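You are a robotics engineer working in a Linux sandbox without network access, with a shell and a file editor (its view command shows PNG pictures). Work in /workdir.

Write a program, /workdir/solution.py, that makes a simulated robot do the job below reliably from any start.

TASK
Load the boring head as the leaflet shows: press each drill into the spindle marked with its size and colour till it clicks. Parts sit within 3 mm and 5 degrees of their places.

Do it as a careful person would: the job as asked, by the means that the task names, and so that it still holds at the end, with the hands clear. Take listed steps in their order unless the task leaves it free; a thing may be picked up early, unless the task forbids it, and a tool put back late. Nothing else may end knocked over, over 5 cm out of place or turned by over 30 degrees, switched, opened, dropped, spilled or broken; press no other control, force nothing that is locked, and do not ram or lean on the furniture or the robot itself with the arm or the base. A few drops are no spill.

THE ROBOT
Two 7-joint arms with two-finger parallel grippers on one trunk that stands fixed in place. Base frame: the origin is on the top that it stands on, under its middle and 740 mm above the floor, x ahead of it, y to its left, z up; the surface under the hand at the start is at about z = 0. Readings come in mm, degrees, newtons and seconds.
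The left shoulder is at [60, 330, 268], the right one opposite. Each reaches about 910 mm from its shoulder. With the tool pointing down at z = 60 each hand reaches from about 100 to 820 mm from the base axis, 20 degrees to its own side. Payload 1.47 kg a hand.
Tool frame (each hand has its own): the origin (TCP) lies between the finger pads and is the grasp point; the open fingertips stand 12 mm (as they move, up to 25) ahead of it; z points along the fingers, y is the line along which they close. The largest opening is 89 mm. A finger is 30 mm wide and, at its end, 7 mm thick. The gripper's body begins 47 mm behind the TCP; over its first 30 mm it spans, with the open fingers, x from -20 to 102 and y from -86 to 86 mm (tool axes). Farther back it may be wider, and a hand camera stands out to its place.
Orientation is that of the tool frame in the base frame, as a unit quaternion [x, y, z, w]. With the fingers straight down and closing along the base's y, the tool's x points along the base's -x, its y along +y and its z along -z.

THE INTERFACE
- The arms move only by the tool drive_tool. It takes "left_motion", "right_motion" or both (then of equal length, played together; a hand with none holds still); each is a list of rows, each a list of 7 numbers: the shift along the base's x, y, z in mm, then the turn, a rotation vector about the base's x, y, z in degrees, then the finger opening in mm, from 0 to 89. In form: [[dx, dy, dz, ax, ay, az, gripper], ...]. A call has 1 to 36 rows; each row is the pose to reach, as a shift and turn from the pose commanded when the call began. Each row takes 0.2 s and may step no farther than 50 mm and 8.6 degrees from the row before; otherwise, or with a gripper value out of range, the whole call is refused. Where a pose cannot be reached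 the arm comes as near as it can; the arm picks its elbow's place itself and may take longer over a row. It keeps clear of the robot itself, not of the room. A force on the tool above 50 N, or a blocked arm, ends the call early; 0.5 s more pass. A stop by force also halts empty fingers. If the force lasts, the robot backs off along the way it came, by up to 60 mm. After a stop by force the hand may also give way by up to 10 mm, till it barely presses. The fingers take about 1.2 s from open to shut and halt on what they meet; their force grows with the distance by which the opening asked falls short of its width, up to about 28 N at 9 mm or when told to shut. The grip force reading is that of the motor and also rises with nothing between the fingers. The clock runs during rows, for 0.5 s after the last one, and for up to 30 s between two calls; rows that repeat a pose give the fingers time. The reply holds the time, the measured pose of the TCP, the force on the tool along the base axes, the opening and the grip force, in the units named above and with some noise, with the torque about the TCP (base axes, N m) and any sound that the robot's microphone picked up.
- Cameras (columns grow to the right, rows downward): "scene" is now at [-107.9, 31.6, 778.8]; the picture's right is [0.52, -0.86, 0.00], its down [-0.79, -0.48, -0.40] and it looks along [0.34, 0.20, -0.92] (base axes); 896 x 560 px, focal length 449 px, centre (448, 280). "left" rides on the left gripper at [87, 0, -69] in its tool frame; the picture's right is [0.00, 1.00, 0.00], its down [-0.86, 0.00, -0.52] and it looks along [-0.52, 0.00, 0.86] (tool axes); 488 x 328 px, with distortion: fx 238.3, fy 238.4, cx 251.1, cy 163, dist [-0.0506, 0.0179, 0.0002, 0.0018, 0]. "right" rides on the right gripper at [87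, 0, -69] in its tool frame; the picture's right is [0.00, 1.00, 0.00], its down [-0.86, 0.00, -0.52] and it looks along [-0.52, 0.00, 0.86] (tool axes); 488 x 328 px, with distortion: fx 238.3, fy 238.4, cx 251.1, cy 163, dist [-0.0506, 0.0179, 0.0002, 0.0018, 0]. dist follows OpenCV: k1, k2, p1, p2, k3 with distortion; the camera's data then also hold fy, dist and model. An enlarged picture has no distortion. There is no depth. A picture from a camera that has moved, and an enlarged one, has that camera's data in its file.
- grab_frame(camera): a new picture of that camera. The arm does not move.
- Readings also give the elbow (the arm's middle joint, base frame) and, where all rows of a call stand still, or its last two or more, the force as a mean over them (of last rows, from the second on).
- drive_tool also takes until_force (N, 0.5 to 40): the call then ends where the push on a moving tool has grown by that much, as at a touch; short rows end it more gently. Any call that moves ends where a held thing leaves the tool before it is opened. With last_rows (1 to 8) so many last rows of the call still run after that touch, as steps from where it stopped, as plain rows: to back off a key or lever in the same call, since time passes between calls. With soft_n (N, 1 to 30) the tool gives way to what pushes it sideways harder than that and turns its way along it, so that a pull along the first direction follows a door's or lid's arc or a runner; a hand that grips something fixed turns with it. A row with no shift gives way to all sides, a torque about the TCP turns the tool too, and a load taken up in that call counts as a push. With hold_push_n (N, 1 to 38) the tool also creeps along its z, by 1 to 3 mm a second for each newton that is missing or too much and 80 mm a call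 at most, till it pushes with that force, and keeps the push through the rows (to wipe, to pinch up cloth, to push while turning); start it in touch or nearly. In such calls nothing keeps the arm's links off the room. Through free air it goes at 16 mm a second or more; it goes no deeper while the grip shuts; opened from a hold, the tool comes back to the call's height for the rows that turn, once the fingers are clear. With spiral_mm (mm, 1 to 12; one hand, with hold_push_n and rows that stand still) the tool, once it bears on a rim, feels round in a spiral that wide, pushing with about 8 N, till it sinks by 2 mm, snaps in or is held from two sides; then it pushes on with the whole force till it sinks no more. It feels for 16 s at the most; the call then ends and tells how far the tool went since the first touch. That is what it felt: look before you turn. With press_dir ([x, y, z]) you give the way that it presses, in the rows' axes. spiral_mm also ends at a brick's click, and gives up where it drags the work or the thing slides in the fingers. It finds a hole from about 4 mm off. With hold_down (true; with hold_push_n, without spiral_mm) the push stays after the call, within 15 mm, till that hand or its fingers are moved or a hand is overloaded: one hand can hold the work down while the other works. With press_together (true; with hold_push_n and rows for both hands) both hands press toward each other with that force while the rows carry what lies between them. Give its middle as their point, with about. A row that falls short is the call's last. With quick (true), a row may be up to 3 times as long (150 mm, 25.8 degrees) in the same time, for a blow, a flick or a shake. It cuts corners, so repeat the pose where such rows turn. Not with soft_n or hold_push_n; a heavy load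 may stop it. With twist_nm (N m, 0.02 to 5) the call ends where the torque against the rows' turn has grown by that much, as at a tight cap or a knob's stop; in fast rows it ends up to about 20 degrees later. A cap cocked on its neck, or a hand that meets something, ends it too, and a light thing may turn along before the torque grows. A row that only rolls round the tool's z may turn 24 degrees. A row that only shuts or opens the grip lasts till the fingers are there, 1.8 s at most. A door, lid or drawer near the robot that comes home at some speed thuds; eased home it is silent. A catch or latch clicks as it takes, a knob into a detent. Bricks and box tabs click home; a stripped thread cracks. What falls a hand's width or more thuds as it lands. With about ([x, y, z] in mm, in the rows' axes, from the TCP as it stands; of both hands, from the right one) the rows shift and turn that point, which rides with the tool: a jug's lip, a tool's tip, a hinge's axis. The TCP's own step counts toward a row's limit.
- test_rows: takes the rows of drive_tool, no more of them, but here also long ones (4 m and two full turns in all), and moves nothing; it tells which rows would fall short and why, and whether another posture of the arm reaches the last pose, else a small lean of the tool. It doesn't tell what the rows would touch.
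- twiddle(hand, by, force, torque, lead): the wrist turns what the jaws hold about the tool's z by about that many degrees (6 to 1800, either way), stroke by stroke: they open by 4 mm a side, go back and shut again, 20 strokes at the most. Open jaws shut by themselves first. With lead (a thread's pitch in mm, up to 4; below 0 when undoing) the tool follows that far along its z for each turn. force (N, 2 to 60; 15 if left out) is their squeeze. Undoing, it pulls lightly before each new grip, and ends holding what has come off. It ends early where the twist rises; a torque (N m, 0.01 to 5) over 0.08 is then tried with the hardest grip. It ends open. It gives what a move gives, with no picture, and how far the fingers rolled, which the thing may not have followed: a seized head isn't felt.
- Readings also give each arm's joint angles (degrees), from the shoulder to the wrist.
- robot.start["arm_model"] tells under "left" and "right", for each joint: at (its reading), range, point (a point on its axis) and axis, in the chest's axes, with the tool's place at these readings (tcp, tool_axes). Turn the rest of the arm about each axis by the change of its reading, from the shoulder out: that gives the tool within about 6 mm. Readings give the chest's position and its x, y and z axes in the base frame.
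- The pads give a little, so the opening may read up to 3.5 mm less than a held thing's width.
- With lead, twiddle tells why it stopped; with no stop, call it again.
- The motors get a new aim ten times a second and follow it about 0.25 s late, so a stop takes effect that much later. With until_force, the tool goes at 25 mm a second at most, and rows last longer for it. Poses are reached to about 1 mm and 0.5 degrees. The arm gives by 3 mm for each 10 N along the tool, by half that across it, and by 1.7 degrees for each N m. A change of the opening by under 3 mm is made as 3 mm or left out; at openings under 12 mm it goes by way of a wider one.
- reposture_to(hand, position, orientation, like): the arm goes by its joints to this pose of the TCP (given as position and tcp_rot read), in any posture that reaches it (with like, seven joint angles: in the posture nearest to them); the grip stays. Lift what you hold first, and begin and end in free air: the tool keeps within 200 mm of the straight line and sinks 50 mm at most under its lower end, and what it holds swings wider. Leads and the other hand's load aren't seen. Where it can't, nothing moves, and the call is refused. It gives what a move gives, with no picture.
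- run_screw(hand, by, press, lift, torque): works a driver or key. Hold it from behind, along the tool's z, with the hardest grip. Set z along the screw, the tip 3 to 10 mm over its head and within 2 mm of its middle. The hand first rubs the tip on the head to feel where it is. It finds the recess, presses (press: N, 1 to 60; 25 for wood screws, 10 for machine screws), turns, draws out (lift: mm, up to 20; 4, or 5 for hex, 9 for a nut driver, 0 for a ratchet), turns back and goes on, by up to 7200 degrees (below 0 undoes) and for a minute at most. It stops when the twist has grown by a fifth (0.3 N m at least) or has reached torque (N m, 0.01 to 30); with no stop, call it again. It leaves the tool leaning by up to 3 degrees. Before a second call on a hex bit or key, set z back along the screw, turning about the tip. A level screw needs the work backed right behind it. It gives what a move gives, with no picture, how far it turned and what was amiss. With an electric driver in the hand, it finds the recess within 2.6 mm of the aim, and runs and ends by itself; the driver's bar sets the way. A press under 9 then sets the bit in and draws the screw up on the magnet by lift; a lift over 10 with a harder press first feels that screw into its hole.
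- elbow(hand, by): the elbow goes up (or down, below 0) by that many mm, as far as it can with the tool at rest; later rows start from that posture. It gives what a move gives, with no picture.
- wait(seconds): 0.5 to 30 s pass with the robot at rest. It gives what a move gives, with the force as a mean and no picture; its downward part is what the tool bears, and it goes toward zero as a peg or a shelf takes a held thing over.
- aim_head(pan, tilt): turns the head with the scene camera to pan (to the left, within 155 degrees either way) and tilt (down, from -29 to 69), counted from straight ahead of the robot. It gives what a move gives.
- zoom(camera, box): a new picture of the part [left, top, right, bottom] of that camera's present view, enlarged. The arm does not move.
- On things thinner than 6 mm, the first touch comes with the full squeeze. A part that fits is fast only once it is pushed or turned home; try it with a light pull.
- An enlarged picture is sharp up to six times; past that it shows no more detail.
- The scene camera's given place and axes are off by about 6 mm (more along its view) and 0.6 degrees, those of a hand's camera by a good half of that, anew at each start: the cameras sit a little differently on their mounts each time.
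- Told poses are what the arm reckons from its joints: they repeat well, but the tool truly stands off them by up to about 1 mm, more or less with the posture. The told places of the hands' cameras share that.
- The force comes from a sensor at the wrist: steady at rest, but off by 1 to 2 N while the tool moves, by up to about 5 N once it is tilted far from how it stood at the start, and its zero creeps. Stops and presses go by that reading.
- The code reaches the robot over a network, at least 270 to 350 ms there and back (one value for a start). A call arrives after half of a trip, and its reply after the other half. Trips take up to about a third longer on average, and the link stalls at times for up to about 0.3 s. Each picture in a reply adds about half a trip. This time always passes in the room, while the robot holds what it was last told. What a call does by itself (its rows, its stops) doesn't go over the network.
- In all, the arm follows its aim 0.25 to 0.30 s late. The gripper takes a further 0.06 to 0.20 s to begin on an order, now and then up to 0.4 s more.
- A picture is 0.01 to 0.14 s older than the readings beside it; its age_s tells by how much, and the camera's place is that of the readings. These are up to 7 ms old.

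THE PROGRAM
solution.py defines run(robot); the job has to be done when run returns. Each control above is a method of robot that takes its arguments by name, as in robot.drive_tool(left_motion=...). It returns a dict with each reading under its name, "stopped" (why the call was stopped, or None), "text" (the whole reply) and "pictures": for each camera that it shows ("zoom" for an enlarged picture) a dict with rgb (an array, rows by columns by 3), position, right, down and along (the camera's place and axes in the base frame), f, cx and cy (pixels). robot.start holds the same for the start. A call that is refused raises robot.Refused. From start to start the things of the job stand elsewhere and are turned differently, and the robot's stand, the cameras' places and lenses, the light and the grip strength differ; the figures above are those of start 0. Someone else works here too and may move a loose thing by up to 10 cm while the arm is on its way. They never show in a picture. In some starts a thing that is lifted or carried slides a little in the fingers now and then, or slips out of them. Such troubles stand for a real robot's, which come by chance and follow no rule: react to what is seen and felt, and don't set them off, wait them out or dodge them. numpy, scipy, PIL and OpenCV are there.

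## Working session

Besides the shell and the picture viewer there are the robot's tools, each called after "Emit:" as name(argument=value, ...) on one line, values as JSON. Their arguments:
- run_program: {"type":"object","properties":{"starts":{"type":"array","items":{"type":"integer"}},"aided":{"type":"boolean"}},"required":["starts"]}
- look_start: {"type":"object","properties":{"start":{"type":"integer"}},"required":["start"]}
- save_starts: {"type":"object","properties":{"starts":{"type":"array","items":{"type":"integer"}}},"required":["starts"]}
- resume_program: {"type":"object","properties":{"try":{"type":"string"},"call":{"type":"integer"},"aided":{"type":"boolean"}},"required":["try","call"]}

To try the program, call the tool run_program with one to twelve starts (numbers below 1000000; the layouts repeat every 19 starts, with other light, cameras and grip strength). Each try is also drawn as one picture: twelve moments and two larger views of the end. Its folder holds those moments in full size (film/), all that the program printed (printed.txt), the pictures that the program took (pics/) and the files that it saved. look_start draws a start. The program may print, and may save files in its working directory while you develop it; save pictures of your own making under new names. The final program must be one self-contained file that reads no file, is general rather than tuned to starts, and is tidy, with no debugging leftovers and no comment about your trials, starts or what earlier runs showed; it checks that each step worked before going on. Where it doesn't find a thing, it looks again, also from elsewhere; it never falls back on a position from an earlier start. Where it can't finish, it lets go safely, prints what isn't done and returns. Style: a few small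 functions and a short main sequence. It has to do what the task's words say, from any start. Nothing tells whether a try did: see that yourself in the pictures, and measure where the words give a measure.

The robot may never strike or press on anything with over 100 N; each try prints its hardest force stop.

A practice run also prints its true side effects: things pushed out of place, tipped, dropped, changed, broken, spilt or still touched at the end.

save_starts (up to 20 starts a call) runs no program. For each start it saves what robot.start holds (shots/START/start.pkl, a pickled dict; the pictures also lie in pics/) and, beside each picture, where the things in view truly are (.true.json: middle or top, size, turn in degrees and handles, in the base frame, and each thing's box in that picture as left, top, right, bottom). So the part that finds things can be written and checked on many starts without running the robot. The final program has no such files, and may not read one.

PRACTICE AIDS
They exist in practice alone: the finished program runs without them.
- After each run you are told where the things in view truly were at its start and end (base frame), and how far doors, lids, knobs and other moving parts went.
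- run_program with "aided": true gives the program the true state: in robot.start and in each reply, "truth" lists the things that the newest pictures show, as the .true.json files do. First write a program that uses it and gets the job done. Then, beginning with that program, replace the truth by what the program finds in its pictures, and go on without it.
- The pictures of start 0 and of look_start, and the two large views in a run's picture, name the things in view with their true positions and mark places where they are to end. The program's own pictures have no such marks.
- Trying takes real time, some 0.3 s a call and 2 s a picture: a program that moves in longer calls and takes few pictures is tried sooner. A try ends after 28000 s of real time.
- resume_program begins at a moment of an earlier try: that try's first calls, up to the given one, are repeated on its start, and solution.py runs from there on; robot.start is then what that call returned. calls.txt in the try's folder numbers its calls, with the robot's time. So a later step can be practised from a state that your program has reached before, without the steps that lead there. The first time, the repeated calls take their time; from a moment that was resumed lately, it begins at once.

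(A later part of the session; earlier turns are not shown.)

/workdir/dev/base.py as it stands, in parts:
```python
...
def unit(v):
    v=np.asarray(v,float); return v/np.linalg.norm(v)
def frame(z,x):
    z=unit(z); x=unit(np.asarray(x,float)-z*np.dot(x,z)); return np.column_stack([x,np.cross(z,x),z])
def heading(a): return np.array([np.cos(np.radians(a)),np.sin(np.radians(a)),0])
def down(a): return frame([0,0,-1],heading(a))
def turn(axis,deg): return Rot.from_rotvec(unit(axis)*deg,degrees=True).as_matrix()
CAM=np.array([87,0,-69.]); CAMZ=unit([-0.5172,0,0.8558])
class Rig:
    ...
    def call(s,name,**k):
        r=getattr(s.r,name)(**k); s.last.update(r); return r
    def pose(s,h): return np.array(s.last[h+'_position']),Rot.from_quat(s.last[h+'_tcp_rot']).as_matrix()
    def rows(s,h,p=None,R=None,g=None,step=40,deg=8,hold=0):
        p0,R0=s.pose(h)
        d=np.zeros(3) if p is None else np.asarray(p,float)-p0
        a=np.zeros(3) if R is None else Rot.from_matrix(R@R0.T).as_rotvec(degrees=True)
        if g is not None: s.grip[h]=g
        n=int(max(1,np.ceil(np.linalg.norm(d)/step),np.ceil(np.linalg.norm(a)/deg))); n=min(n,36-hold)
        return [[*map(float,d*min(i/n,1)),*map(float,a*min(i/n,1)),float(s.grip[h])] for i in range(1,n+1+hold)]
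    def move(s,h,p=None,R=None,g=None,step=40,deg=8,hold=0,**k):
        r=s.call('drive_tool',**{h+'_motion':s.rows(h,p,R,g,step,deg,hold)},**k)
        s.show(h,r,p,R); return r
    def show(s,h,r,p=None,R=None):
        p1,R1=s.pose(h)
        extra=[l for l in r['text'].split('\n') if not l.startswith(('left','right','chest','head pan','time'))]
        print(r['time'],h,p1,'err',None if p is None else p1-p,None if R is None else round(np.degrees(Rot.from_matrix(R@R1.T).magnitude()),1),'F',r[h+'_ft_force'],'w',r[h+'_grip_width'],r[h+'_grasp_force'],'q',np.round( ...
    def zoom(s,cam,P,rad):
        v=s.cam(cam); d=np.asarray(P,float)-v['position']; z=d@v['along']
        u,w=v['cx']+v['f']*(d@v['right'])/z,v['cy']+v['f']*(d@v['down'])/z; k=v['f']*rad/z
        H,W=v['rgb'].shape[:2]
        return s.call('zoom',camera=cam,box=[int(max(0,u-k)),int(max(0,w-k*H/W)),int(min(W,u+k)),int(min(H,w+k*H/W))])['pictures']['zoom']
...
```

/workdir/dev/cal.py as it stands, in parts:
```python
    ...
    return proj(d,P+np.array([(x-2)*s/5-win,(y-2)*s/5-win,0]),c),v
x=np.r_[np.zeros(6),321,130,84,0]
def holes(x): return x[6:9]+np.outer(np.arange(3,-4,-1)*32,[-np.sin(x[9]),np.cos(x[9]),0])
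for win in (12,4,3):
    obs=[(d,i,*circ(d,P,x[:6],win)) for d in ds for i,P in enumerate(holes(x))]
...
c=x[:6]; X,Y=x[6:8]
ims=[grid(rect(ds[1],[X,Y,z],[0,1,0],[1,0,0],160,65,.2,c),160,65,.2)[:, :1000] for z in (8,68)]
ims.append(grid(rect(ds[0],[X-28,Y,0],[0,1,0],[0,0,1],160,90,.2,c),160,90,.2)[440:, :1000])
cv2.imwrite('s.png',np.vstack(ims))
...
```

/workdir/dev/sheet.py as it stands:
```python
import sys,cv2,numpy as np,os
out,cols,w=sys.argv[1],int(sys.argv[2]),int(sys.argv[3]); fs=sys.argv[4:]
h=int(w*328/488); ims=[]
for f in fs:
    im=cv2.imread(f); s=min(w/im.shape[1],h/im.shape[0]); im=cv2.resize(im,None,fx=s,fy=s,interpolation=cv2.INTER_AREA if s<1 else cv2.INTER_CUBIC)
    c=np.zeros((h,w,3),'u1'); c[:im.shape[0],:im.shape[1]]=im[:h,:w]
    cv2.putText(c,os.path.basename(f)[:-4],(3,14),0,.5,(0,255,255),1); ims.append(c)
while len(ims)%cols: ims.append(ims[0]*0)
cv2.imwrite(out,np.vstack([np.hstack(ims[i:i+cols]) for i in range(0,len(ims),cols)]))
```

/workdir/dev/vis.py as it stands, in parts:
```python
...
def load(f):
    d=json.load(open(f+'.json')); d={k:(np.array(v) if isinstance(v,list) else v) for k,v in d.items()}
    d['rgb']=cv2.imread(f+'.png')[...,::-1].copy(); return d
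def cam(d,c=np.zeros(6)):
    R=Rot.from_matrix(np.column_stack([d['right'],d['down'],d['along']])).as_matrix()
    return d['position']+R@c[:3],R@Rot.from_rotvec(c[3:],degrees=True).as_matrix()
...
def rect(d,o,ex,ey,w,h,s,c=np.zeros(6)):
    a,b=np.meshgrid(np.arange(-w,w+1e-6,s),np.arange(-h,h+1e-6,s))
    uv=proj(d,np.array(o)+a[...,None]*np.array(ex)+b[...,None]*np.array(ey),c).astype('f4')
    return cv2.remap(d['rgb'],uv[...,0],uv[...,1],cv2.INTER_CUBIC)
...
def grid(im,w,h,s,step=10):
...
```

View /workdir/dev/s.png

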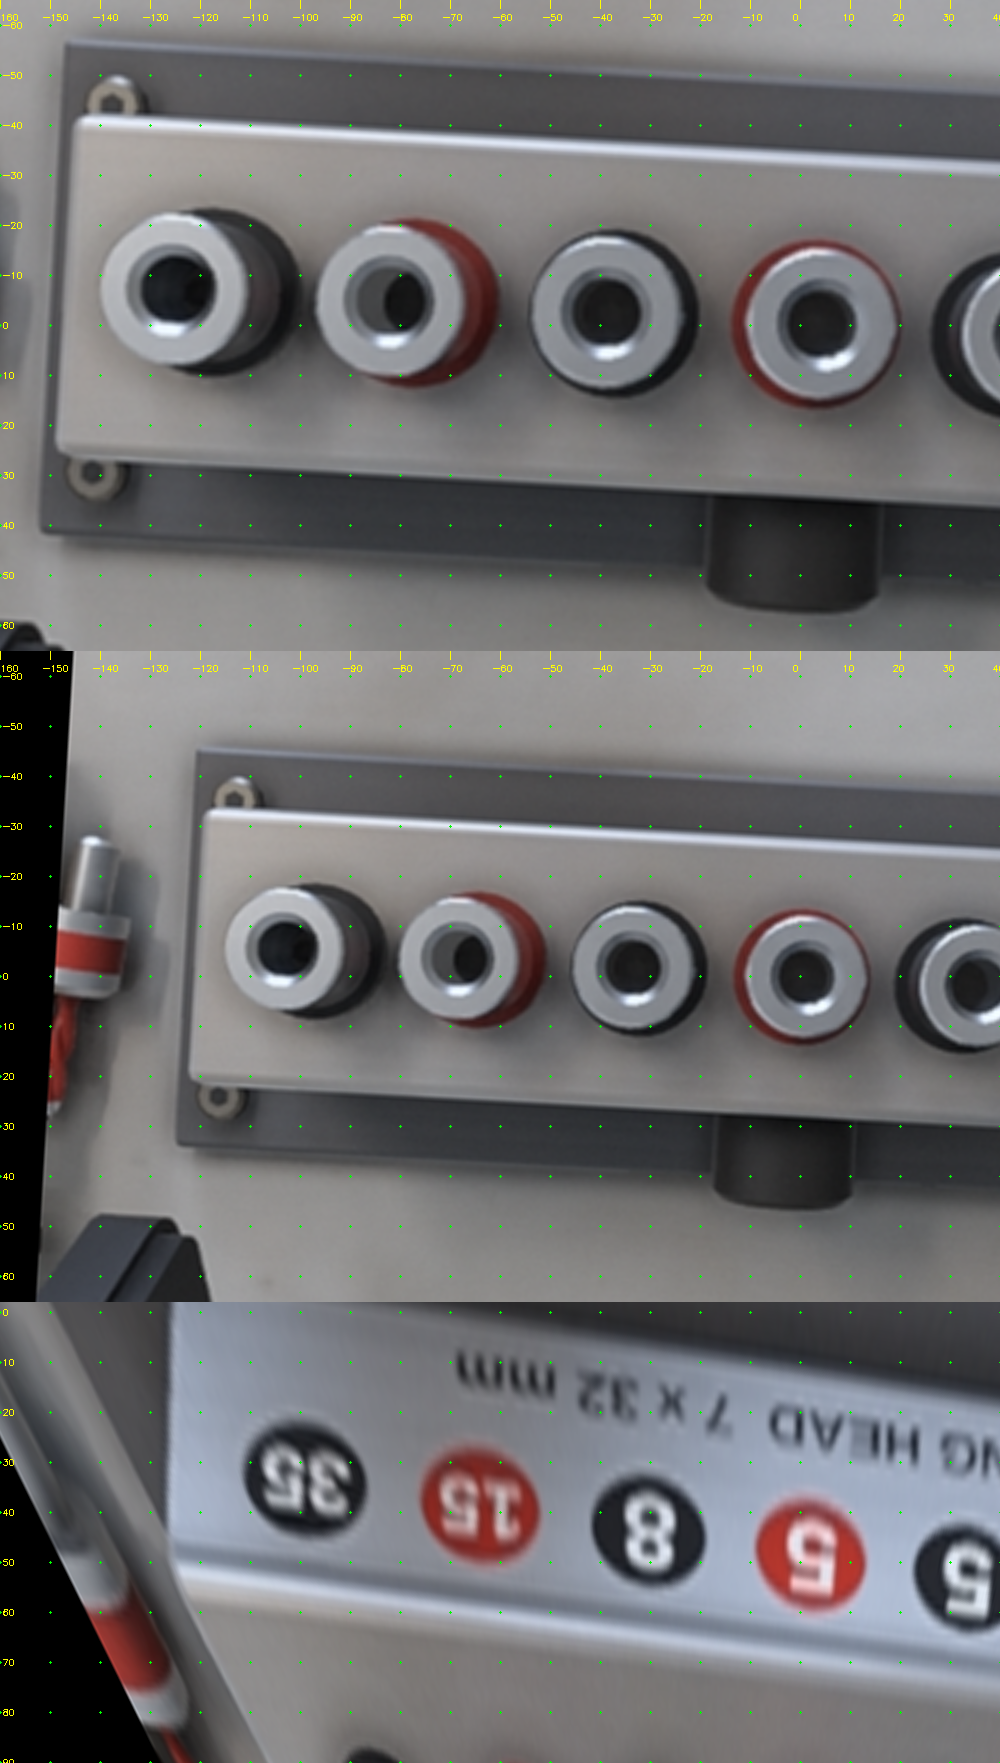

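```bash
cd /workdir/dev; sed -i 's/321,130,84,0/320,140,90,0/; s/(12,4,3)/(8,4,3,3)/' cal.py
python3 - <<'E'
s=open('cal.py').read()
s=s.replace("160,65,.2,c),160,65,.2)[:, :1000]","160,65,.3,c),160,65,.3)[:, :700]").replace("160,90,.2,c),160,90,.2)[440:, :1000]","160,90,.3,c),160,90,.3)[290:, :700]").replace("(8,68)","(8,72)")
s+='''
e=load('../runs/003_start0/pics/008_zoom'); h=load('../runs/003_start0/pics/009_zoom'); out=[]
for d,uv0,uv1,z0,z1 in ((e,(468,247),(318,137),10,10),(e,(271,205),(129,375),12.2,7),(h,(728,135),(476,163),10,10),(h,(300,410),(597,357),7,18.3)):
    def bp(uv,z): 
        p,R=cam(d); r=R@[(uv[0]-d['cx'])/d['f'],(uv[1]-d['cy'])/d['f'],1]; return p+r*(z-p[2])/r[2]
    A,B=bp(uv0,z0),bp(uv1,z1); ax=(B-A)/np.linalg.norm(B-A); sd=np.cross(ax,d['position']-A); sd/=np.linalg.norm(sd); print(A,B,np.linalg.norm(B-A))
    out.append(grid(rect(d,A+ax*40,ax,sd,45,20,.125),45,20,.125,5))
o=np.vstack(out); i=np.vstack(ims); n=min(len(o),len(i)); cv2.imwrite('s.png',np.hstack([i[:n],o[:n]]))
'''
open('cal.py','w').write(s)
E
python3 cal.py
```

```text
[0.82 0.75 0.76 0.3  0.72 0.77 0.48]
[ -3.36  -0.33   6.12  -0.15  -0.14  -0.04 320.03 139.94  86.81  -0.  ] 0.35762243566578855
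[0.82 0.74 0.77 0.3  0.72 0.78 0.48]
[ -3.3   -0.26   5.98  -0.14  -0.16  -0.06 320.02 139.92  86.89   0.  ] 0.3573836803196529
[0.82 0.74 0.77 0.3  0.72 0.78 0.48]
[ -3.35  -0.25   6.    -0.14  -0.14  -0.07 320.02 139.93  86.88   0.  ] 0.357491516354151
[0.82 0.74 0.77 0.3  0.72 0.78 0.48]
[ -3.4   -0.23   6.    -0.14  -0.13  -0.08 320.02 139.93  86.89   0.  ] 0.3610098647952418
[[-0.52 -0.25 -0.24 -0.25 -0.17 -0.17 -0.08 -0.17  0.2  -0.17  0.26 -0.26  0.66 -0.52]
 [ 0.19 -0.2   0.2  -0.1  -0.2  -0.31 -0.3  -0.31 -0.2  -0.31  0.19 -0.31 -0.12 -0.32]
 [ 0.09 -0.31  0.23 -0.    0.17  0.05  0.05  0.25 -0.05  0.24  0.25  0.05  0.15 -0.35]
 [ 0.1  -1.62  0.09  0.59  0.09  0.55  0.15  0.88  0.22  0.81  0.28  0.51  0.19  0.42]
 [-0.29 -0.08 -0.26  0.05 -0.21  0.1  -0.11  0.3  -0.21  0.53  0.07  0.38 -0.86 -0.08]
 [-0.15 -0.38 -0.29 -0.11 -0.22  0.13 -0.52  0.49 -0.16  0.83 -0.16  0.16 -0.24  0.17]
 [ 0.21  0.23  0.07  0.53  0.22  0.6   0.15  0.22  0.22  0.07  0.23 -0.23  0.15 -0.61]]
[0.59 0.61 0.31 0.14 0.14 0.3  0.07 0.06 0.25 0.01]
(array([ 69.66, -29.46,  93.81]), np.float64(1.396483365112715)) (array([ 72.91,  24.78, 103.63]), np.float64(0.9074723884230878)) (array([-2.67,  3.25, 93.83]), np.float64(0.6823290785838196))
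[335.13  24.77  10.  ] [374.39  81.81  10.  ] 69.25014161557868
[344.32  95.03  12.2 ] [278.51 135.55   7.  ] 77.46170752981025
[ 185.59 -157.     10.  ] [171.8  -87.23  10.  ] 71.11882108620256
[104.76 -41.17   7.  ] [ 121.85 -117.62   18.3 ] 79.15374050462216
```

View /workdir/dev/s.png

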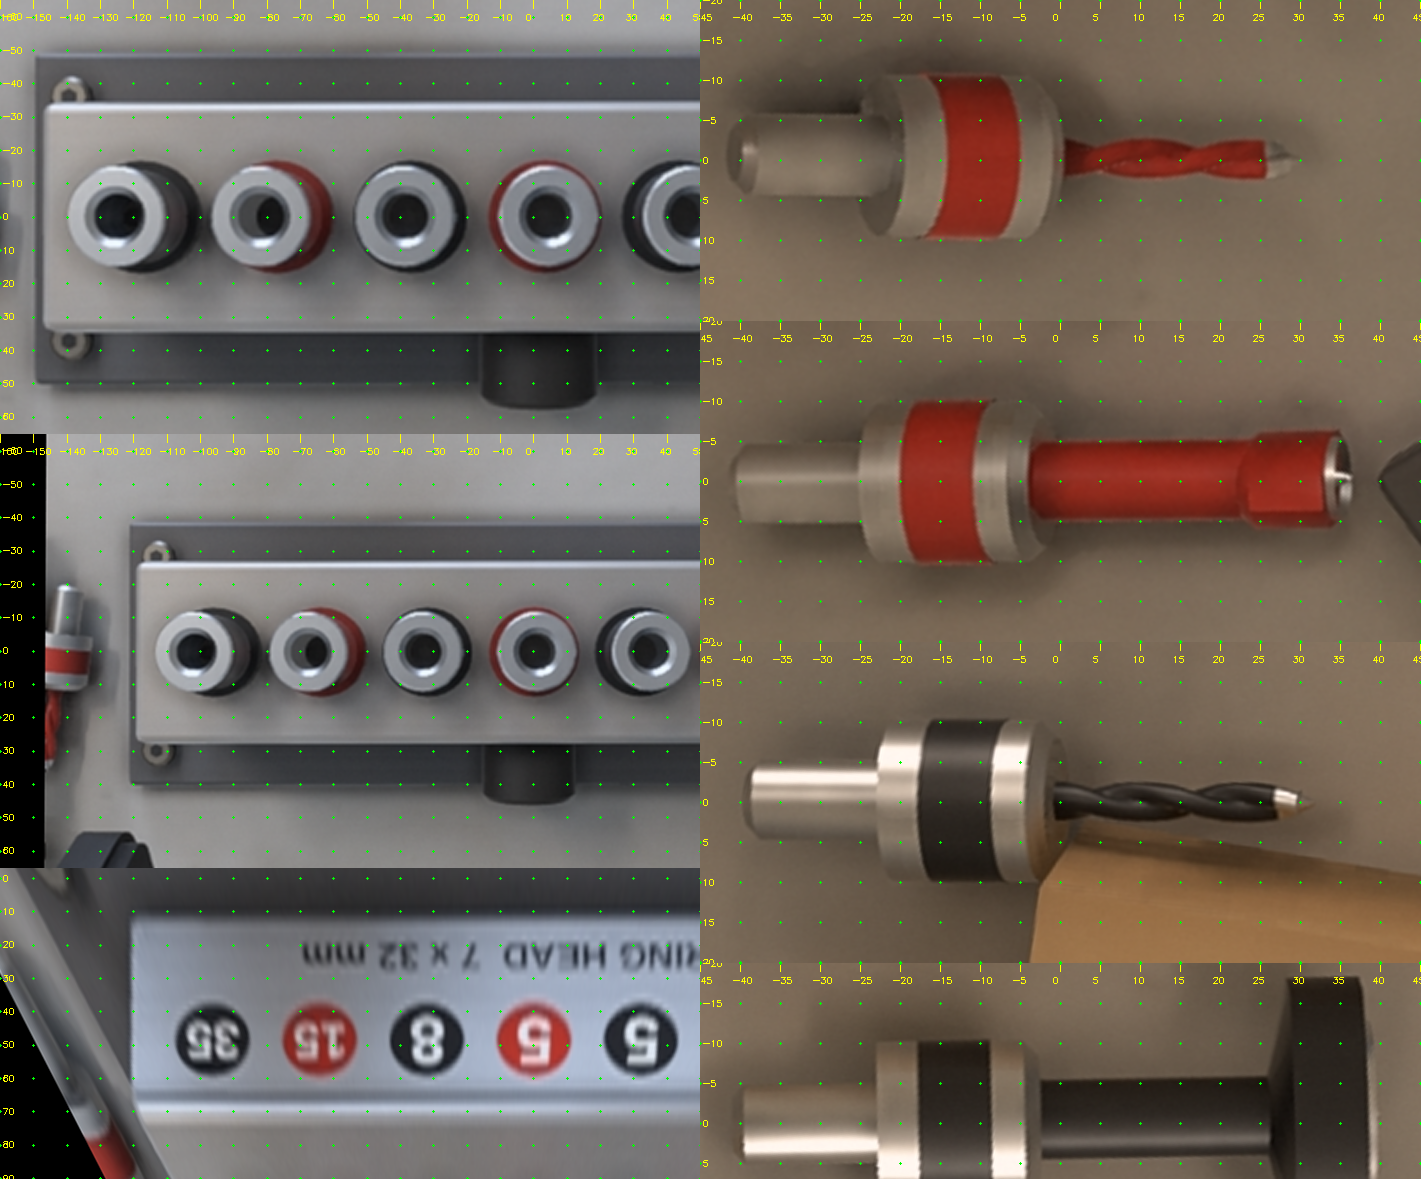

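```bash
cd /workdir; cat >> dev/base.py <<'E'
def skew(a): return np.array([[0,-a[2],a[1]],[a[2],0,-a[0]],[-a[1],a[0],0]])
class Kin:
    def __init__(s,start,h):
        m=start['arm_model'][h]; o=np.array(start['chest position'])
        s.at=np.array(m['at']); s.lim=np.array(m['range']); s.pt=np.array(m['point'])+o; s.ax=np.array([unit(a) for a in m['axis']]); s.tcp=np.array(m['tcp'])+o
        s.R=Rot.from_matrix(np.array(m['tool_axes']).T).as_matrix(); s.sg=1 if h=='right' else -1
    def fk(s,q):
        R=np.eye(3); t=np.zeros(3); P=[];A=[]
        for a,p,d in zip(s.ax,s.pt,np.radians(q-s.at)):
            P.append(R@p+t); A.append(R@a); r=cv2.Rodrigues(a*d)[0]; t=t+R@(p-r@p); R=R@r
        return R@s.tcp+t,R@s.R,np.array(P),np.array(A)
    def ik(s,p,R,sw=0,seeds=(-120,0,120)):
        best=None
        for q7 in seeds:
            d=p-R[:,2]*240-s.pt[0]
            q=np.array([s.sg*np.degrees(np.arctan2(d[1],d[0]))-sw,-20,sw,120,0,80,q7],float)
            for it in range(60):
                p1,R1,P,A=s.fk(q); e=np.r_[(p-p1)/300,cv2.Rodrigues(R@R1.T)[0][:,0]]
                if np.abs(e).max()<1e-3: break
                J=np.vstack([np.cross(A,p1-P).T/300,A.T]); J[:,2]=0
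                dq=np.degrees(J.T@np.linalg.solve(J@J.T+1e-3*np.eye(6),e)); q=np.clip(q+dq*min(1,25/np.abs(dq).max()),s.lim[:,0]+3,s.lim[:,1]-3)
            else: continue
            return q
def go(g,h,p,R):
    k=Kin(g.r.start,h); p=np.array(p,float)
    for sw in (0,-20,20,-40,40):
        q=k.ik(p,R,sw)
        if q is not None: break
    print('like',q)
    try: r=g.call('reposture_to',hand=h,position=p.tolist(),orientation=Rot.from_matrix(R).as_quat().tolist(),like=q.tolist())
    except g.r.Refused as e: print('REFUSED',e); return
    g.show(h,r,p,R)
def truth(g,cam='scene',near=None):
    r=g.call('grab_frame',camera=cam)
    for t in r.get('truth',[]):
        if ('drill' in t['name'] or 'borer' in t['name']) and (near is None or np.linalg.norm(np.array(t['centre'])-near)<50): print('    T',t['name'],t['centre'],t['yaw'],t['tilt'])
E
cat dev/base.py - > solution.py <<'E'
def run(robot):
    g=Rig(robot); g.scene=robot.start['pictures']['scene']
    go(g,'right',[300,-400,330],down(180))
    R=down(270)
    for k,(xy,i) in enumerate((((347.5,-100),0),((292.5,-125),4))):
        go(g,'left',[*xy,170],R)
        g.move('left',g=36)
        g.move('left',[*xy,30+5+25],R,step=20,hold=2)
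        g.move('left',g=0)
        g.zoom('left',[*xy,45],45)
        g.move('left',[*xy,200],R,step=20)
        g.zoom('left',[*xy,190],55)
        S=np.array([320,140+96-32*i,88.])
        g.move('left',S+[0,0,112],R)
        g.move('left',S+[0,0,48+6],R,hold=2)
        truth(g,'left',S+[0,0,40])
        if k==0:
            for z in range(2,-30,-2):
                r=g.move('left',S+[0,0,48+z],R,hold=2)
                if r['left_ft_force'][2]>38: break
        else:
            g.move('left',S+[0,0,48-30],R,step=3,until_force=6)
            g.move('left',hold=15,hold_push_n=35)
        truth(g,'left',S+[0,0,30])
        g.move('left',g=34)
        g.move('left',S+[0,0,130],R,step=20)
        truth(g,'left',S+[0,0,30])
    go(g,'left',[330,250,300],R)
    ax=heading(5); c=np.array([195,-188,10.])+ax*(1-34.5); Ra=frame([0,0,-1],-ax)
    go(g,'right',c+[0,0,150],Ra); g.move('right',g=22)
    g.move('right',c+[0,0,17],Ra,step=20,hold=2); g.move('right',g=0)
    g.zoom('right',c+ax*25,55)
    g.move('right',c+[0,0,190],Ra,step=20)
    P=np.array([200,-20,190.]); a=unit([0,1,1]); Ra=frame([0,1,-1],-a)
    go(g,'right',P-Ra[:,2]*17,Ra); g.move('right',P-Ra[:,2]*17,Ra,hold=2)
    truth(g,'scene',P)
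    Rb=frame(-a,[-1,0,0])
    go(g,'left',P+a*130,Rb); g.move('left',P+a*110,Rb,g=36,hold=2); g.zoom('left',P+a*35,55);g.zoom('right',P+a*35,55)
    print(robot.test_rows(left_motion=g.rows('left',P+a*44,Rb,step=4))['text'])
    g.move('left',P+a*47,Rb,step=8,hold=2); g.zoom('scene',P+a*20,150)
    g.move('left',g=0); g.move('right',g=24); g.move('right',P-Ra[:,2]*90,Ra)
    g.zoom('left',P+a*35,55);g.zoom('right',P+a*35,55); truth(g,'scene',P)
E
```

```text
(no output)
```

Emit:
run_program(starts=[8], aided=true)

```text
start 8: the program ran to its end; ended at 119 s after 70 calls; force stops 1, the hardest at 55 N; side effects: bh drill2 is still touched; picture: runs/005_start8/film.png
truly, at the start (base frame, mm): thick drill middle [293.0, -125.0, 55.0], turned -90.0 degrees; thin drill middle [195.0, -188.0, 10.0], turned -175.0 degrees; thin drill middle [197.0, -80.0, 10.0], turned -35.0 degrees; thin drill middle [329.0, -35.0, 10.0], turned -97.0 degrees; thick drill middle [348.0, -100.0, 55.0], turned -90.0 degrees; cam borer middle [240.0, -138.0, 10.0], turned 133.0 degrees; hinge borer middle [392.0, -82.0, 13.0], turned 164.0 degrees; boring head leaflet middle [581.0, -42.0, 133.0], turned -83.0 degrees; drill block middle [320.0, -150.0, 15.0], turned -90.0 degrees
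truly, at the end (base frame, mm): thick drill middle [320.0, 108.0, 114.0], turned -79.0 degrees; thin drill middle [198.0, 3.0, 215.0], turned -103.0 degrees; thin drill middle [197.0, -80.0, 10.0], turned -35.0 degrees; thin drill middle [329.0, -35.0, 10.0], turned -97.0 degrees; thick drill middle [320.0, 236.0, 114.0], turned -90.0 degrees; cam borer middle [240.0, -138.0, 10.0], turned 133.0 degrees; hinge borer middle [392.0, -82.0, 13.0], turned 164.0 degrees; drill block middle [320.0, -150.0, 15.0], turned -90.0 degrees; boring head leaflet middle [581.0, -42.0, 133.0], turned -83.0 degrees
55 N']
like [  53.84  -68.88    0.    174.22   -0.     74.66 -131.17]
88.7 right [ 161.7 -191.   159.8] err [ 0.07 -0.08 -0.2 ] 0.2 F [-0.8, -0.5, 0.4] w 88.8 0.0 q [  55  -69   -1  174   -1   75 -130] None ['stops so far: 1, the hardest at 55 N']
90.7 right [ 161.8 -191.   160.1] err None None F [-0.6, -0.3, 0.4] w 21.6 0.1 q [  55  -69   -1  174   -1   75 -130] None ['stops so far: 1, the hardest at 55 N']
93.0 right [ 162.  -189.3   33.3] err [0.37 1.62 6.3 ] 0.3 F [-0.2, 0.0, 0.3] w 21.6 0.1 q [  98 -105  -90  181  -90  105  -86] None ['stops so far: 1, the hardest at 55 N']
94.7 right [ 162.  -189.4   33.3] err None None F [-0.3, -0.1, 0.3] w 9.9 28.2 q [  98 -105  -90  181  -90  105  -86] None ['stops so far: 1, the hardest at 55 N']
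97.8 right [ 161.6 -190.8  200.5] err [-0.03  0.12  0.5 ] 0.4 F [-0.2, 0.0, -0.6] w 9.9 28.2 q [119 -94 -39 163 -40 107 -77] None ['stops so far: 1, the hardest at 55 N']
like [ 58.91 -52.13   0.   175.93  55.55  26.3  104.34]
102.5 right [200.2 -32.1 201.5] err [ 0.2  -0.08 -0.52] 0.1 F [-0.4, 0.0, -0.8] w 9.9 28.0 q [ 57 -52   2 176  58  27 103] None ['stops so far: 1, the hardest at 55 N']
104.0 right [200.3 -31.9 201.9] err [ 0.3   0.12 -0.12] 0.2 F [-0.7, 0.0, -0.4] w 9.9 28.2 q [ 57 -52   2 176  58  27 103] None ['stops so far: 1, the hardest at 55 N']
    T thin drill [199.0, 8.0, 210.0] -101.0 45
like [  40.99  -69.87    0.    169.96   40.96   54.51 -155.87]
107.0 left [199.6  71.7 282.4] err [-0.4  -0.22  0.48] 0.2 F [-0.1, 0.0, 0.8] w 33.6 0.0 q [  43  -70   -1  170   39   54 -155] None ['stops so far: 1, the hardest at 55 N']
108.5 left [200.3  58.6 267.1] err [ 0.3   0.82 -0.68] 0.3 F [-0.6, 0.3, 0.2] w 36.9 0.1 q [  45  -67    1  172   42   48 -155] None ['stops so far: 1, the hardest at 55 N']
every row is in reach
112.5 left [200.5  12.6 223.3] err [ 0.5  -0.63  0.07] 0.3 F [-0.4, -0.1, 0.6] w 36.9 0.0 q [  58  -49    4  171   56   28 -163] None ['stops so far: 1, the hardest at 55 N']
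114.6 left [200.4  15.2 220.4] err None None F [2.7, 7.7, 0.3] w 19.5 27.4 q [  57  -49    4  171   55   28 -163] None ['stops so far: 1, the hardest at 55 N']
116.0 right [200.3 -31.6 202.4] err None None F [-0.5, 0.2, 0.1] w 23.7 0.1 q [ 57 -52   2 175  57  28 103] None ['stops so far: 1, the hardest at 55 N']
117.2 right [199.2 -84.5 253.2] err [-0.8  -0.86 -0.44] 0.4 F [-0.6, 0.2, -0.1] w 23.7 0.0 q [ 41 -74  -2 176  40  53 112] None ['stops so far: 1, the hardest at 55 N']
    T thin drill [198.0, 3.0, 215.0] -103.0 44
```

```bash
cd /workdir; d=$(ls -d runs/* | tail -1); head -c -3000 $d/printed.txt | sed 's/ None \[\]//'; python3 dev/sheet.py dev/s.png 3 500 $d/pics/*zoom.png
```

```text
like [-16.26 -45.22   0.   137.32   0.01  87.9  163.72]
6.8 right [ 300.1 -399.8  330.2] err [0.1 0.2 0.2] 0.2 F [0.0, 0.1, 0.1] w 88.8 0.0 q [-17 -45   1 137   1  88 163]
like [ 56.2   12.26   0.   111.6   -0.    56.14 -33.79]
10.0 left [347.4 -99.9 170. ] err [-0.1  0.1  0. ] 0.1 F [0.5, 0.0, 0.5] w 88.8 0.0 q [ 57  12  -1 111   0  56 -34]
11.8 left [ 347.3 -100.   169.9] err None None F [0.2, -0.1, 0.3] w 36.3 0.1 q [ 57  12  -1 112   0  56 -34]
14.3 left [ 347.6 -100.1   60.1] err [ 0.1 -0.1  0.1] 0.4 F [0.2, -0.2, 0.6] w 36.3 0.1 q [ 56  22   0 117   0  40 -34]
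15.9 left [ 347.7 -100.2   60.3] err None None F [0.2, -0.1, 0.8] w 20.1 27.9 q [ 56  22   0 117   0  40 -34]
18.6 left [ 347.4 -100.1  200.5] err [-0.1 -0.1  0.5] 0.2 F [-0.1, -0.4, 0.2] w 20.1 28.0 q [ 55  10   1 109   0  61 -34]
22.4 left [320.6 236.  199.8] err [ 0.6  0.  -0.2] 0.2 F [0.1, -0.3, -0.2] w 20.1 28.0 q [ 39 -40 -17 154 -12  65 -60]
24.1 left [320.2 235.9 141.5] err [ 0.2 -0.1 -0.5] 0.4 F [0.0, -0.1, 0.2] w 20.1 27.8 q [ 38 -34 -19 161 -13  52 -59]
    T thick drill [320.0, 236.0, 136.0] -90.0 0
25.9 left [320.  236.  138.4] err [0.  0.  0.4] 0.4 F [0.2, -0.4, 0.1] w 20.1 28.1 q [ 38 -34 -19 162 -14  51 -59]
27.4 left [320.  236.  135.8] err [ 0.   0.  -0.2] 0.2 F [0.3, -0.4, 0.4] w 20.1 27.8 q [ 38 -34 -19 162 -14  51 -60]
28.8 left [319.8 235.9 133.6] err [-0.2 -0.1 -0.4] 0.4 F [-0.2, -0.4, -0.1] w 20.1 28.0 q [ 38 -33 -19 162 -14  51 -59]
30.2 left [320.1 235.8 132.7] err [ 0.1 -0.2  0.7] 0.4 F [-0.5, -0.6, 0.8] w 20.1 27.7 q [ 38 -34 -19 162 -14  50 -60]
31.7 left [320.7 235.6 131.3] err [ 0.7 -0.4  1.3] 0.2 F [-0.7, -0.1, 3.6] w 20.1 28.1 q [ 38 -33 -20 162 -14  50 -60]
33.1 left [319.9 235.9 128.4] err [-0.1 -0.1  0.4] 0.5 F [0.8, -2.2, 3.4] w 20.1 28.0 q [ 38 -33 -20 163 -14  49 -60]
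34.5 left [319.7 235.6 125.9] err [-0.3 -0.4 -0.1] 0.4 F [0.7, -3.2, 3.3] w 20.1 28.2 q [ 38 -32 -20 163 -14  48 -60]
36.0 left [320.4 235.5 125. ] err [ 0.4 -0.5  1. ] 0.4 F [-1.9, -2.9, 5.5] w 20.1 27.7 q [ 38 -32 -20 163 -14  49 -59]
37.4 left [319.9 235.9 123.9] err [-0.1 -0.1  1.9] 0.4 F [-2.9, -4.6, 10.1] w 20.1 27.9 q [ 38 -32 -20 163 -14  48 -59]
38.8 left [320.1 236.  120. ] err [0.1 0.  0. ] 0.3 F [-2.5, -4.3, 10.0] w 20.1 27.7 q [ 38 -31 -20 163 -14  47 -60] None ['heard: snap']
40.3 left [320.2 235.7 119.1] err [ 0.2 -0.3  1.1] 0.0 F [-4.5, -3.9, 14.1] w 20.1 27.3 q [ 38 -31 -20 163 -14  47 -60]
41.7 left [320.2 235.7 118.8] err [ 0.2 -0.3  2.8] 0.2 F [-7.9, -2.4, 21.2] w 20.1 28.0 q [ 38 -31 -20 163 -14  47 -60]
43.1 left [320.2 236.3 114.1] err [0.2 0.3 0.1] 0.2 F [-8.7, -3.9, 21.5] w 20.1 27.8 q [ 38 -30 -20 164 -14  46 -60]
44.5 left [320.3 236.3 114. ] err [0.3 0.3 2. ] 0.1 F [-10.8, -1.5, 27.2] w 20.1 27.8 q [ 38 -30 -20 164 -14  46 -60]
46.0 left [320.3 236.2 113.9] err [0.3 0.2 3.9] 0.3 F [-11.8, 3.6, 34.4] w 20.1 27.5 q [ 38 -30 -20 164 -14  46 -60]
47.2 left [320.1 236.2 114.1] err [0.1 0.2 6.1] 0.3 F [-0.6, -0.4, 2.0] w 20.1 27.9 q [ 38 -30 -20 164 -14  46 -60] stopped in row 3 (left hand): the force on the tool passed its limit at 55 N (the readings are from after the stop); the commanded pose is now the measured one ['stops so far: 1, the hardest at 55 N', 'stopped in row 3 (left hand): the force on the tool passed its limit at 55 N (the readings are from after the stop); the commanded pose is now the measured one']
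    T thick drill [320.0, 236.0, 114.0] -90.0 0
49.1 left [320.1 236.2 114.1] err None None F [0.0, -0.3, 0.5] w 33.6 0.1 q [ 38 -30 -20 164 -14  46 -60] None ['stops so far: 1, the hardest at 55 N']
51.9 left [319.7 237.  216.9] err [-0.3  1.  -1.1] 0.2 F [0.4, -0.3, 0.6] w 33.6 0.1 q [ 38 -41 -16 152 -11  68 -60] None ['stops so far: 1, the hardest at 55 N']
    T thick drill [320.0, 236.0, 114.0] -90.0 0
like [ 62.9   11.12   0.   113.12  -0.    55.76 -27.09]
55.2 left [ 292.8 -124.5  169.5] err [ 0.3  0.5 -0.5] 0.2 F [0.5, -0.5, 0.5] w 33.6 0.1 q [ 58  11   5 113  -1  56 -26] None ['stops so far: 1, the hardest at 55 N']
57.5 left [ 292.7 -124.5  169.5] err None None F [0.4, -0.3, 0.3] w 36.9 0.1 q [ 58  11   5 113  -1  56 -26] None ['stops so far: 1, the hardest at 55 N']
60.0 left [ 292.4 -125.5   60.2] err [-0.1 -0.5  0.2] 0.2 F [0.4, -0.5, 0.4] w 36.9 0.2 q [ 61  22   2 119  -1  40 -26] None ['stops so far: 1, the hardest at 55 N']
61.6 left [ 292.4 -125.4   60.4] err None None F [0.2, -0.3, 0.8] w 20.1 27.8 q [ 61  22   2 119  -1  40 -26] None ['stops so far: 1, the hardest at 55 N']
64.3 left [ 291.8 -124.3  199.9] err [-0.7  0.7 -0.1] 0.1 F [0.2, -0.5, 0.4] w 20.1 27.4 q [ 60   9   4 111   0  60 -27] None ['stops so far: 1, the hardest at 55 N']
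66.9 left [320.5 107.8 199.7] err [ 0.5 -0.2 -0.3] 0.1 F [0.5, -0.5, 0.1] w 19.5 28.0 q [ 50 -23  -9 144  -4  59 -46] None ['stops so far: 1, the hardest at 55 N']
68.5 left [320.2 108.2 142.4] err [0.2 0.2 0.4] 0.3 F [0.4, -0.5, 0.0] w 19.5 28.0 q [ 50 -18  -9 150  -4  48 -46] None ['stops so far: 1, the hardest at 55 N']
    T thick drill [320.0, 108.0, 136.0] -80.0 0
71.5 left [320.1 107.1 125. ] err [ 0.1 -0.9 19. ] 0.3 F [0.4, -0.5, -0.1] w 19.5 27.9 q [ 50 -16  -9 151  -4  44 -46] stopped in row 8 (left hand): the force on the tool changed by as much as was asked; the commanded pose now lies on the row's line, as far along as the tool got ['stops so far: 1, the hardest at 55 N', "stopped in row 8 (left hand): the force on the tool changed by as much as was asked; the commanded pose now lies on the row's line, as far along as the tool got"]
75.5 left [320.3 105.8 114. ] err None None F [-12.1, 6.5, 32.6] w 19.5 27.7 q [ 50 -14  -9 152  -3  42 -47] None ['heard: snap', 'stops so far: 1, the hardest at 55 N']
    T thick drill [320.0, 108.0, 114.0] -79.0 1
77.8 left [320.2 105.9 114.1] err None None F [0.5, 0.0, 0.7] w 33.6 0.0 q
```

View /workdir/dev/s.png

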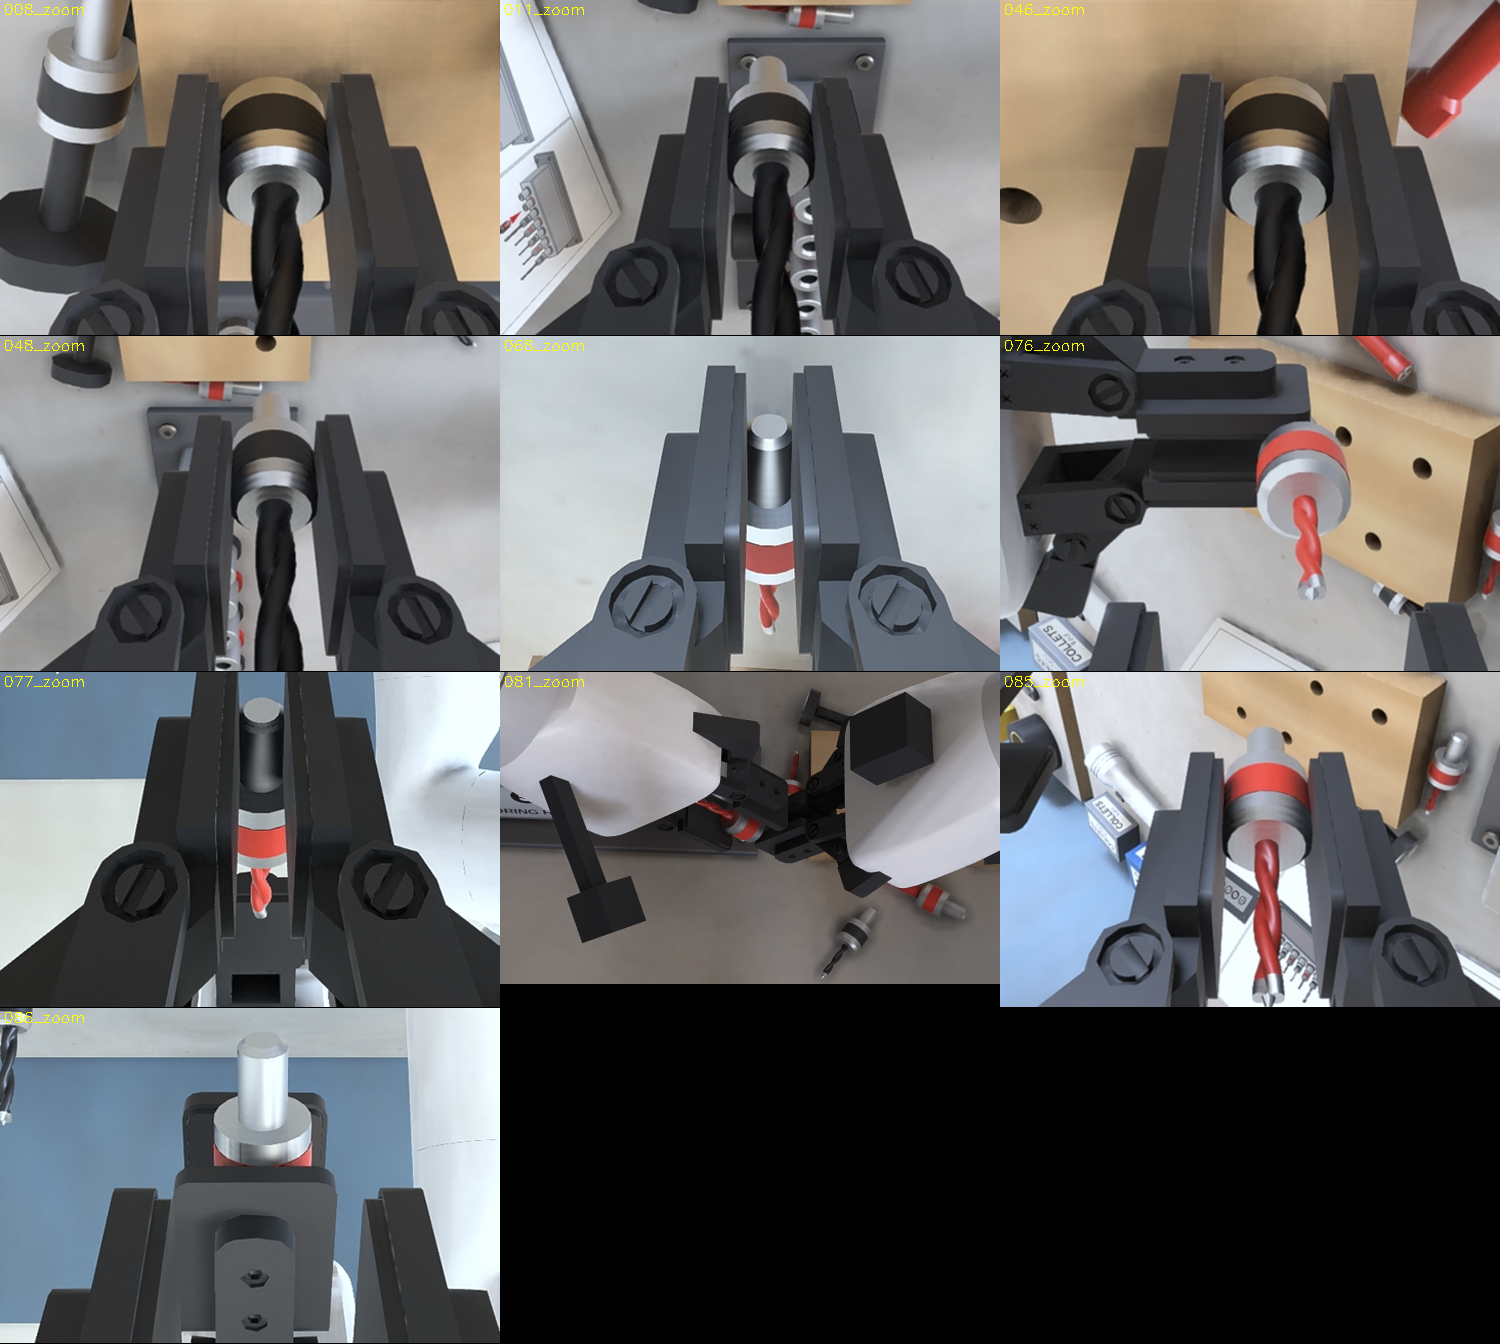

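```bash
cd /workdir; cat dev/base.py - > solution.py <<'E'
def run(robot):
    g=Rig(robot); g.scene=robot.start['pictures']['scene']; out=[]
    go(g,'right',[300,-120,200],down(180)); g.move('right',g=20)
    # left camera looks along -y
    Rl=frame([0,-1,0],[0,0,1])@turn([0,1,0],25)
    for yaw,w in ((180,20),(90,20),(90,89)):
        go(g,'right',[300,-120,200],down(yaw)); g.move('right',g=w)
        if yaw==180: go(g,'left',np.array([300,-120,250])-Rl@(CAM+CAMZ*330),Rl)
        for P,rad in (([300,-120,280],200),([300,-120,215],90)):
            out.append((g.zoom('left',P,rad),g.pose('right')))
    pickle.dump(out,open('grip.pkl','wb'))
    go(g,'left',[330,350,330],down(180))
    go(g,'right',[330,-350,330],down(180))
    for p,R,like in (([186,-290,120],down(0),[18,-30,0,150,170,-50,0]),([35,-179,120],down(120),[100,-30,0,150,170,-50,0]),([118,-9,140],down(-56),[80,-10,0,150,0,50,0]),([540,-40,150],down(180),[30,10,0,110,0,60,-150]),([320,-150,20],down(180),[30,-10,0,150,0,60,-150])):
        try:
            r=g.call('reposture_to',hand='right',position=p,orientation=Rot.from_matrix(R).as_quat().tolist(),like=like); g.show('right',r,np.array(p),R)
            g.grip['right']=20
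            t=robot.test_rows(right_motion=g.rows('right',[p[0],p[1],27],R,step=10)); print(t['text'],[k for k in t])
        except robot.Refused as e: print('REF',e)
E
```

```text
(no output)
```

Emit:
run_program(starts=[8], aided=true)

```text
start 8: the program crashed; ended at 6 s after 4 calls; force stops 0; side effects: none; picture: runs/006_start8/film.png
truly, at the start (base frame, mm): thick drill middle [293.0, -125.0, 55.0], turned -90.0 degrees; thin drill middle [195.0, -188.0, 10.0], turned -175.0 degrees; thin drill middle [197.0, -80.0, 10.0], turned -35.0 degrees; thin drill middle [329.0, -35.0, 10.0], turned -97.0 degrees; thick drill middle [348.0, -100.0, 55.0], turned -90.0 degrees; cam borer middle [240.0, -138.0, 10.0], turned 133.0 degrees; hinge borer middle [392.0, -82.0, 13.0], turned 164.0 degrees; boring head leaflet middle [581.0, -42.0, 133.0], turned -83.0 degrees; drill block middle [320.0, -150.0, 15.0], turned -90.0 degrees
truly, at the end (base frame, mm): thick drill middle [293.0, -125.0, 55.0], turned -90.0 degrees; thin drill middle [195.0, -188.0, 10.0], turned -175.0 degrees; thin drill middle [197.0, -80.0, 10.0], turned -35.0 degrees; thin drill middle [329.0, -35.0, 10.0], turned -97.0 degrees; thick drill middle [348.0, -100.0, 55.0], turned -90.0 degrees; cam borer middle [240.0, -138.0, 10.0], turned 133.0 degrees; hinge borer middle [392.0, -82.0, 13.0], turned 164.0 degrees; drill block middle [320.0, -150.0, 15.0], turned -90.0 degrees; boring head leaflet middle [581.0, -42.0, 133.0], turned -83.0 degrees
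like [  41.19  -28.21    0.    148.24   -0.     59.98 -138.82]
1.6 right [ 300.2 -120.2  200.2] err [ 0.2 -0.2  0.2] 0.2 F [0.0, 0.0, 0.2] w 88.8 0.0 q [  42  -28   -1  148    0   60 -139] None []
3.6 right [ 300.3 -120.1  200. ] err None None F [0.1, 0.3, 0.1] w 20.4 0.0 q [  42  -28   -1  148    0   60 -139] None []
like [  41.19  -28.21    0.    148.24   -0.     59.98 -138.82]
4.7 right [ 300.3 -120.1  200. ] err [ 0.3 -0.1  0. ] 0.2 F [-0.4, 0.4, 0.3] w 20.4 0.1 q [  42  -28   -1  148    0   60 -139] None []
5.7 right [ 300.3 -120.1  200. ] err None None F [-0.1, 0.4, 0.4] w 20.4 0.1 q [  42  -28   -1  148    0   60 -139] None []
like None
Traceback (most recent call last):
  File "solution.py", line 86, in run
    if yaw==180: go(g,'left',np.array([300,-120,250])-Rl@(CAM+CAMZ*330),Rl)
                 ~~^^^^^^^^^^^^^^^^^^^^^^^^^^^^^^^^^^^^^^^^^^^^^^^^^^^^^^^^
  File "solution.py", line 72, in go
    try: r=g.call('reposture_to',hand=h,position=p.tolist(),orientation=Rot.from_matrix(R).as_quat().tolist(),like=q.tolist())
                                                                                                                   ^^^^^^^^
AttributeError: 'NoneType' object has no attribute 'tolist'
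```

```bash
cd /workdir/dev; d=$(ls -d ../runs/* | tail -1); head -c -3000 $d/printed.txt; cat > gr.py <<E
from vis import *
import pickle
o=pickle.load(open('$d/grip.pkl','rb')); c=np.array([-3.4,-.23,6,-.14,-.13,-.08])
def im(i,off,w,h,s,zc,st):
    d,(p,R)=o[i]; ex=R[:,0] if i<2 else R[:,1]
    return grid(rect(d,p+R[:,2]*zc+[0,off,0],ex,R[:,2],w,h,s,c),w,h,s,st)
a=[im(0,0,150,150,.6,-100,20),im(2,0,150,150,.6,-100,20),im(4,0,150,150,.6,-100,20)]
b=[im(1,17,75,75,.3,-20,10),im(3,10,75,75,.3,-20,10),im(5,10,75,75,.3,-20,10)]
x=np.vstack([np.hstack(a),np.hstack(b)]); cv2.imwrite('s.png',(255*(x/255.)**.6).astype('u1'))
E
python3 gr.py
```

```text
Traceback (most recent call last):
  File "/workdir/dev/gr.py", line 3, in <module>
    o=pickle.load(open('../runs/006_start8/grip.pkl','rb')); c=np.array([-3.4,-.23,6,-.14,-.13,-.08])
                  ~~~~^^^^^^^^^^^^^^^^^^^^^^^^^^^^^^^^^^^^
FileNotFoundError: [Errno 2] No such file or directory: '../runs/006_start8/grip.pkl'
```

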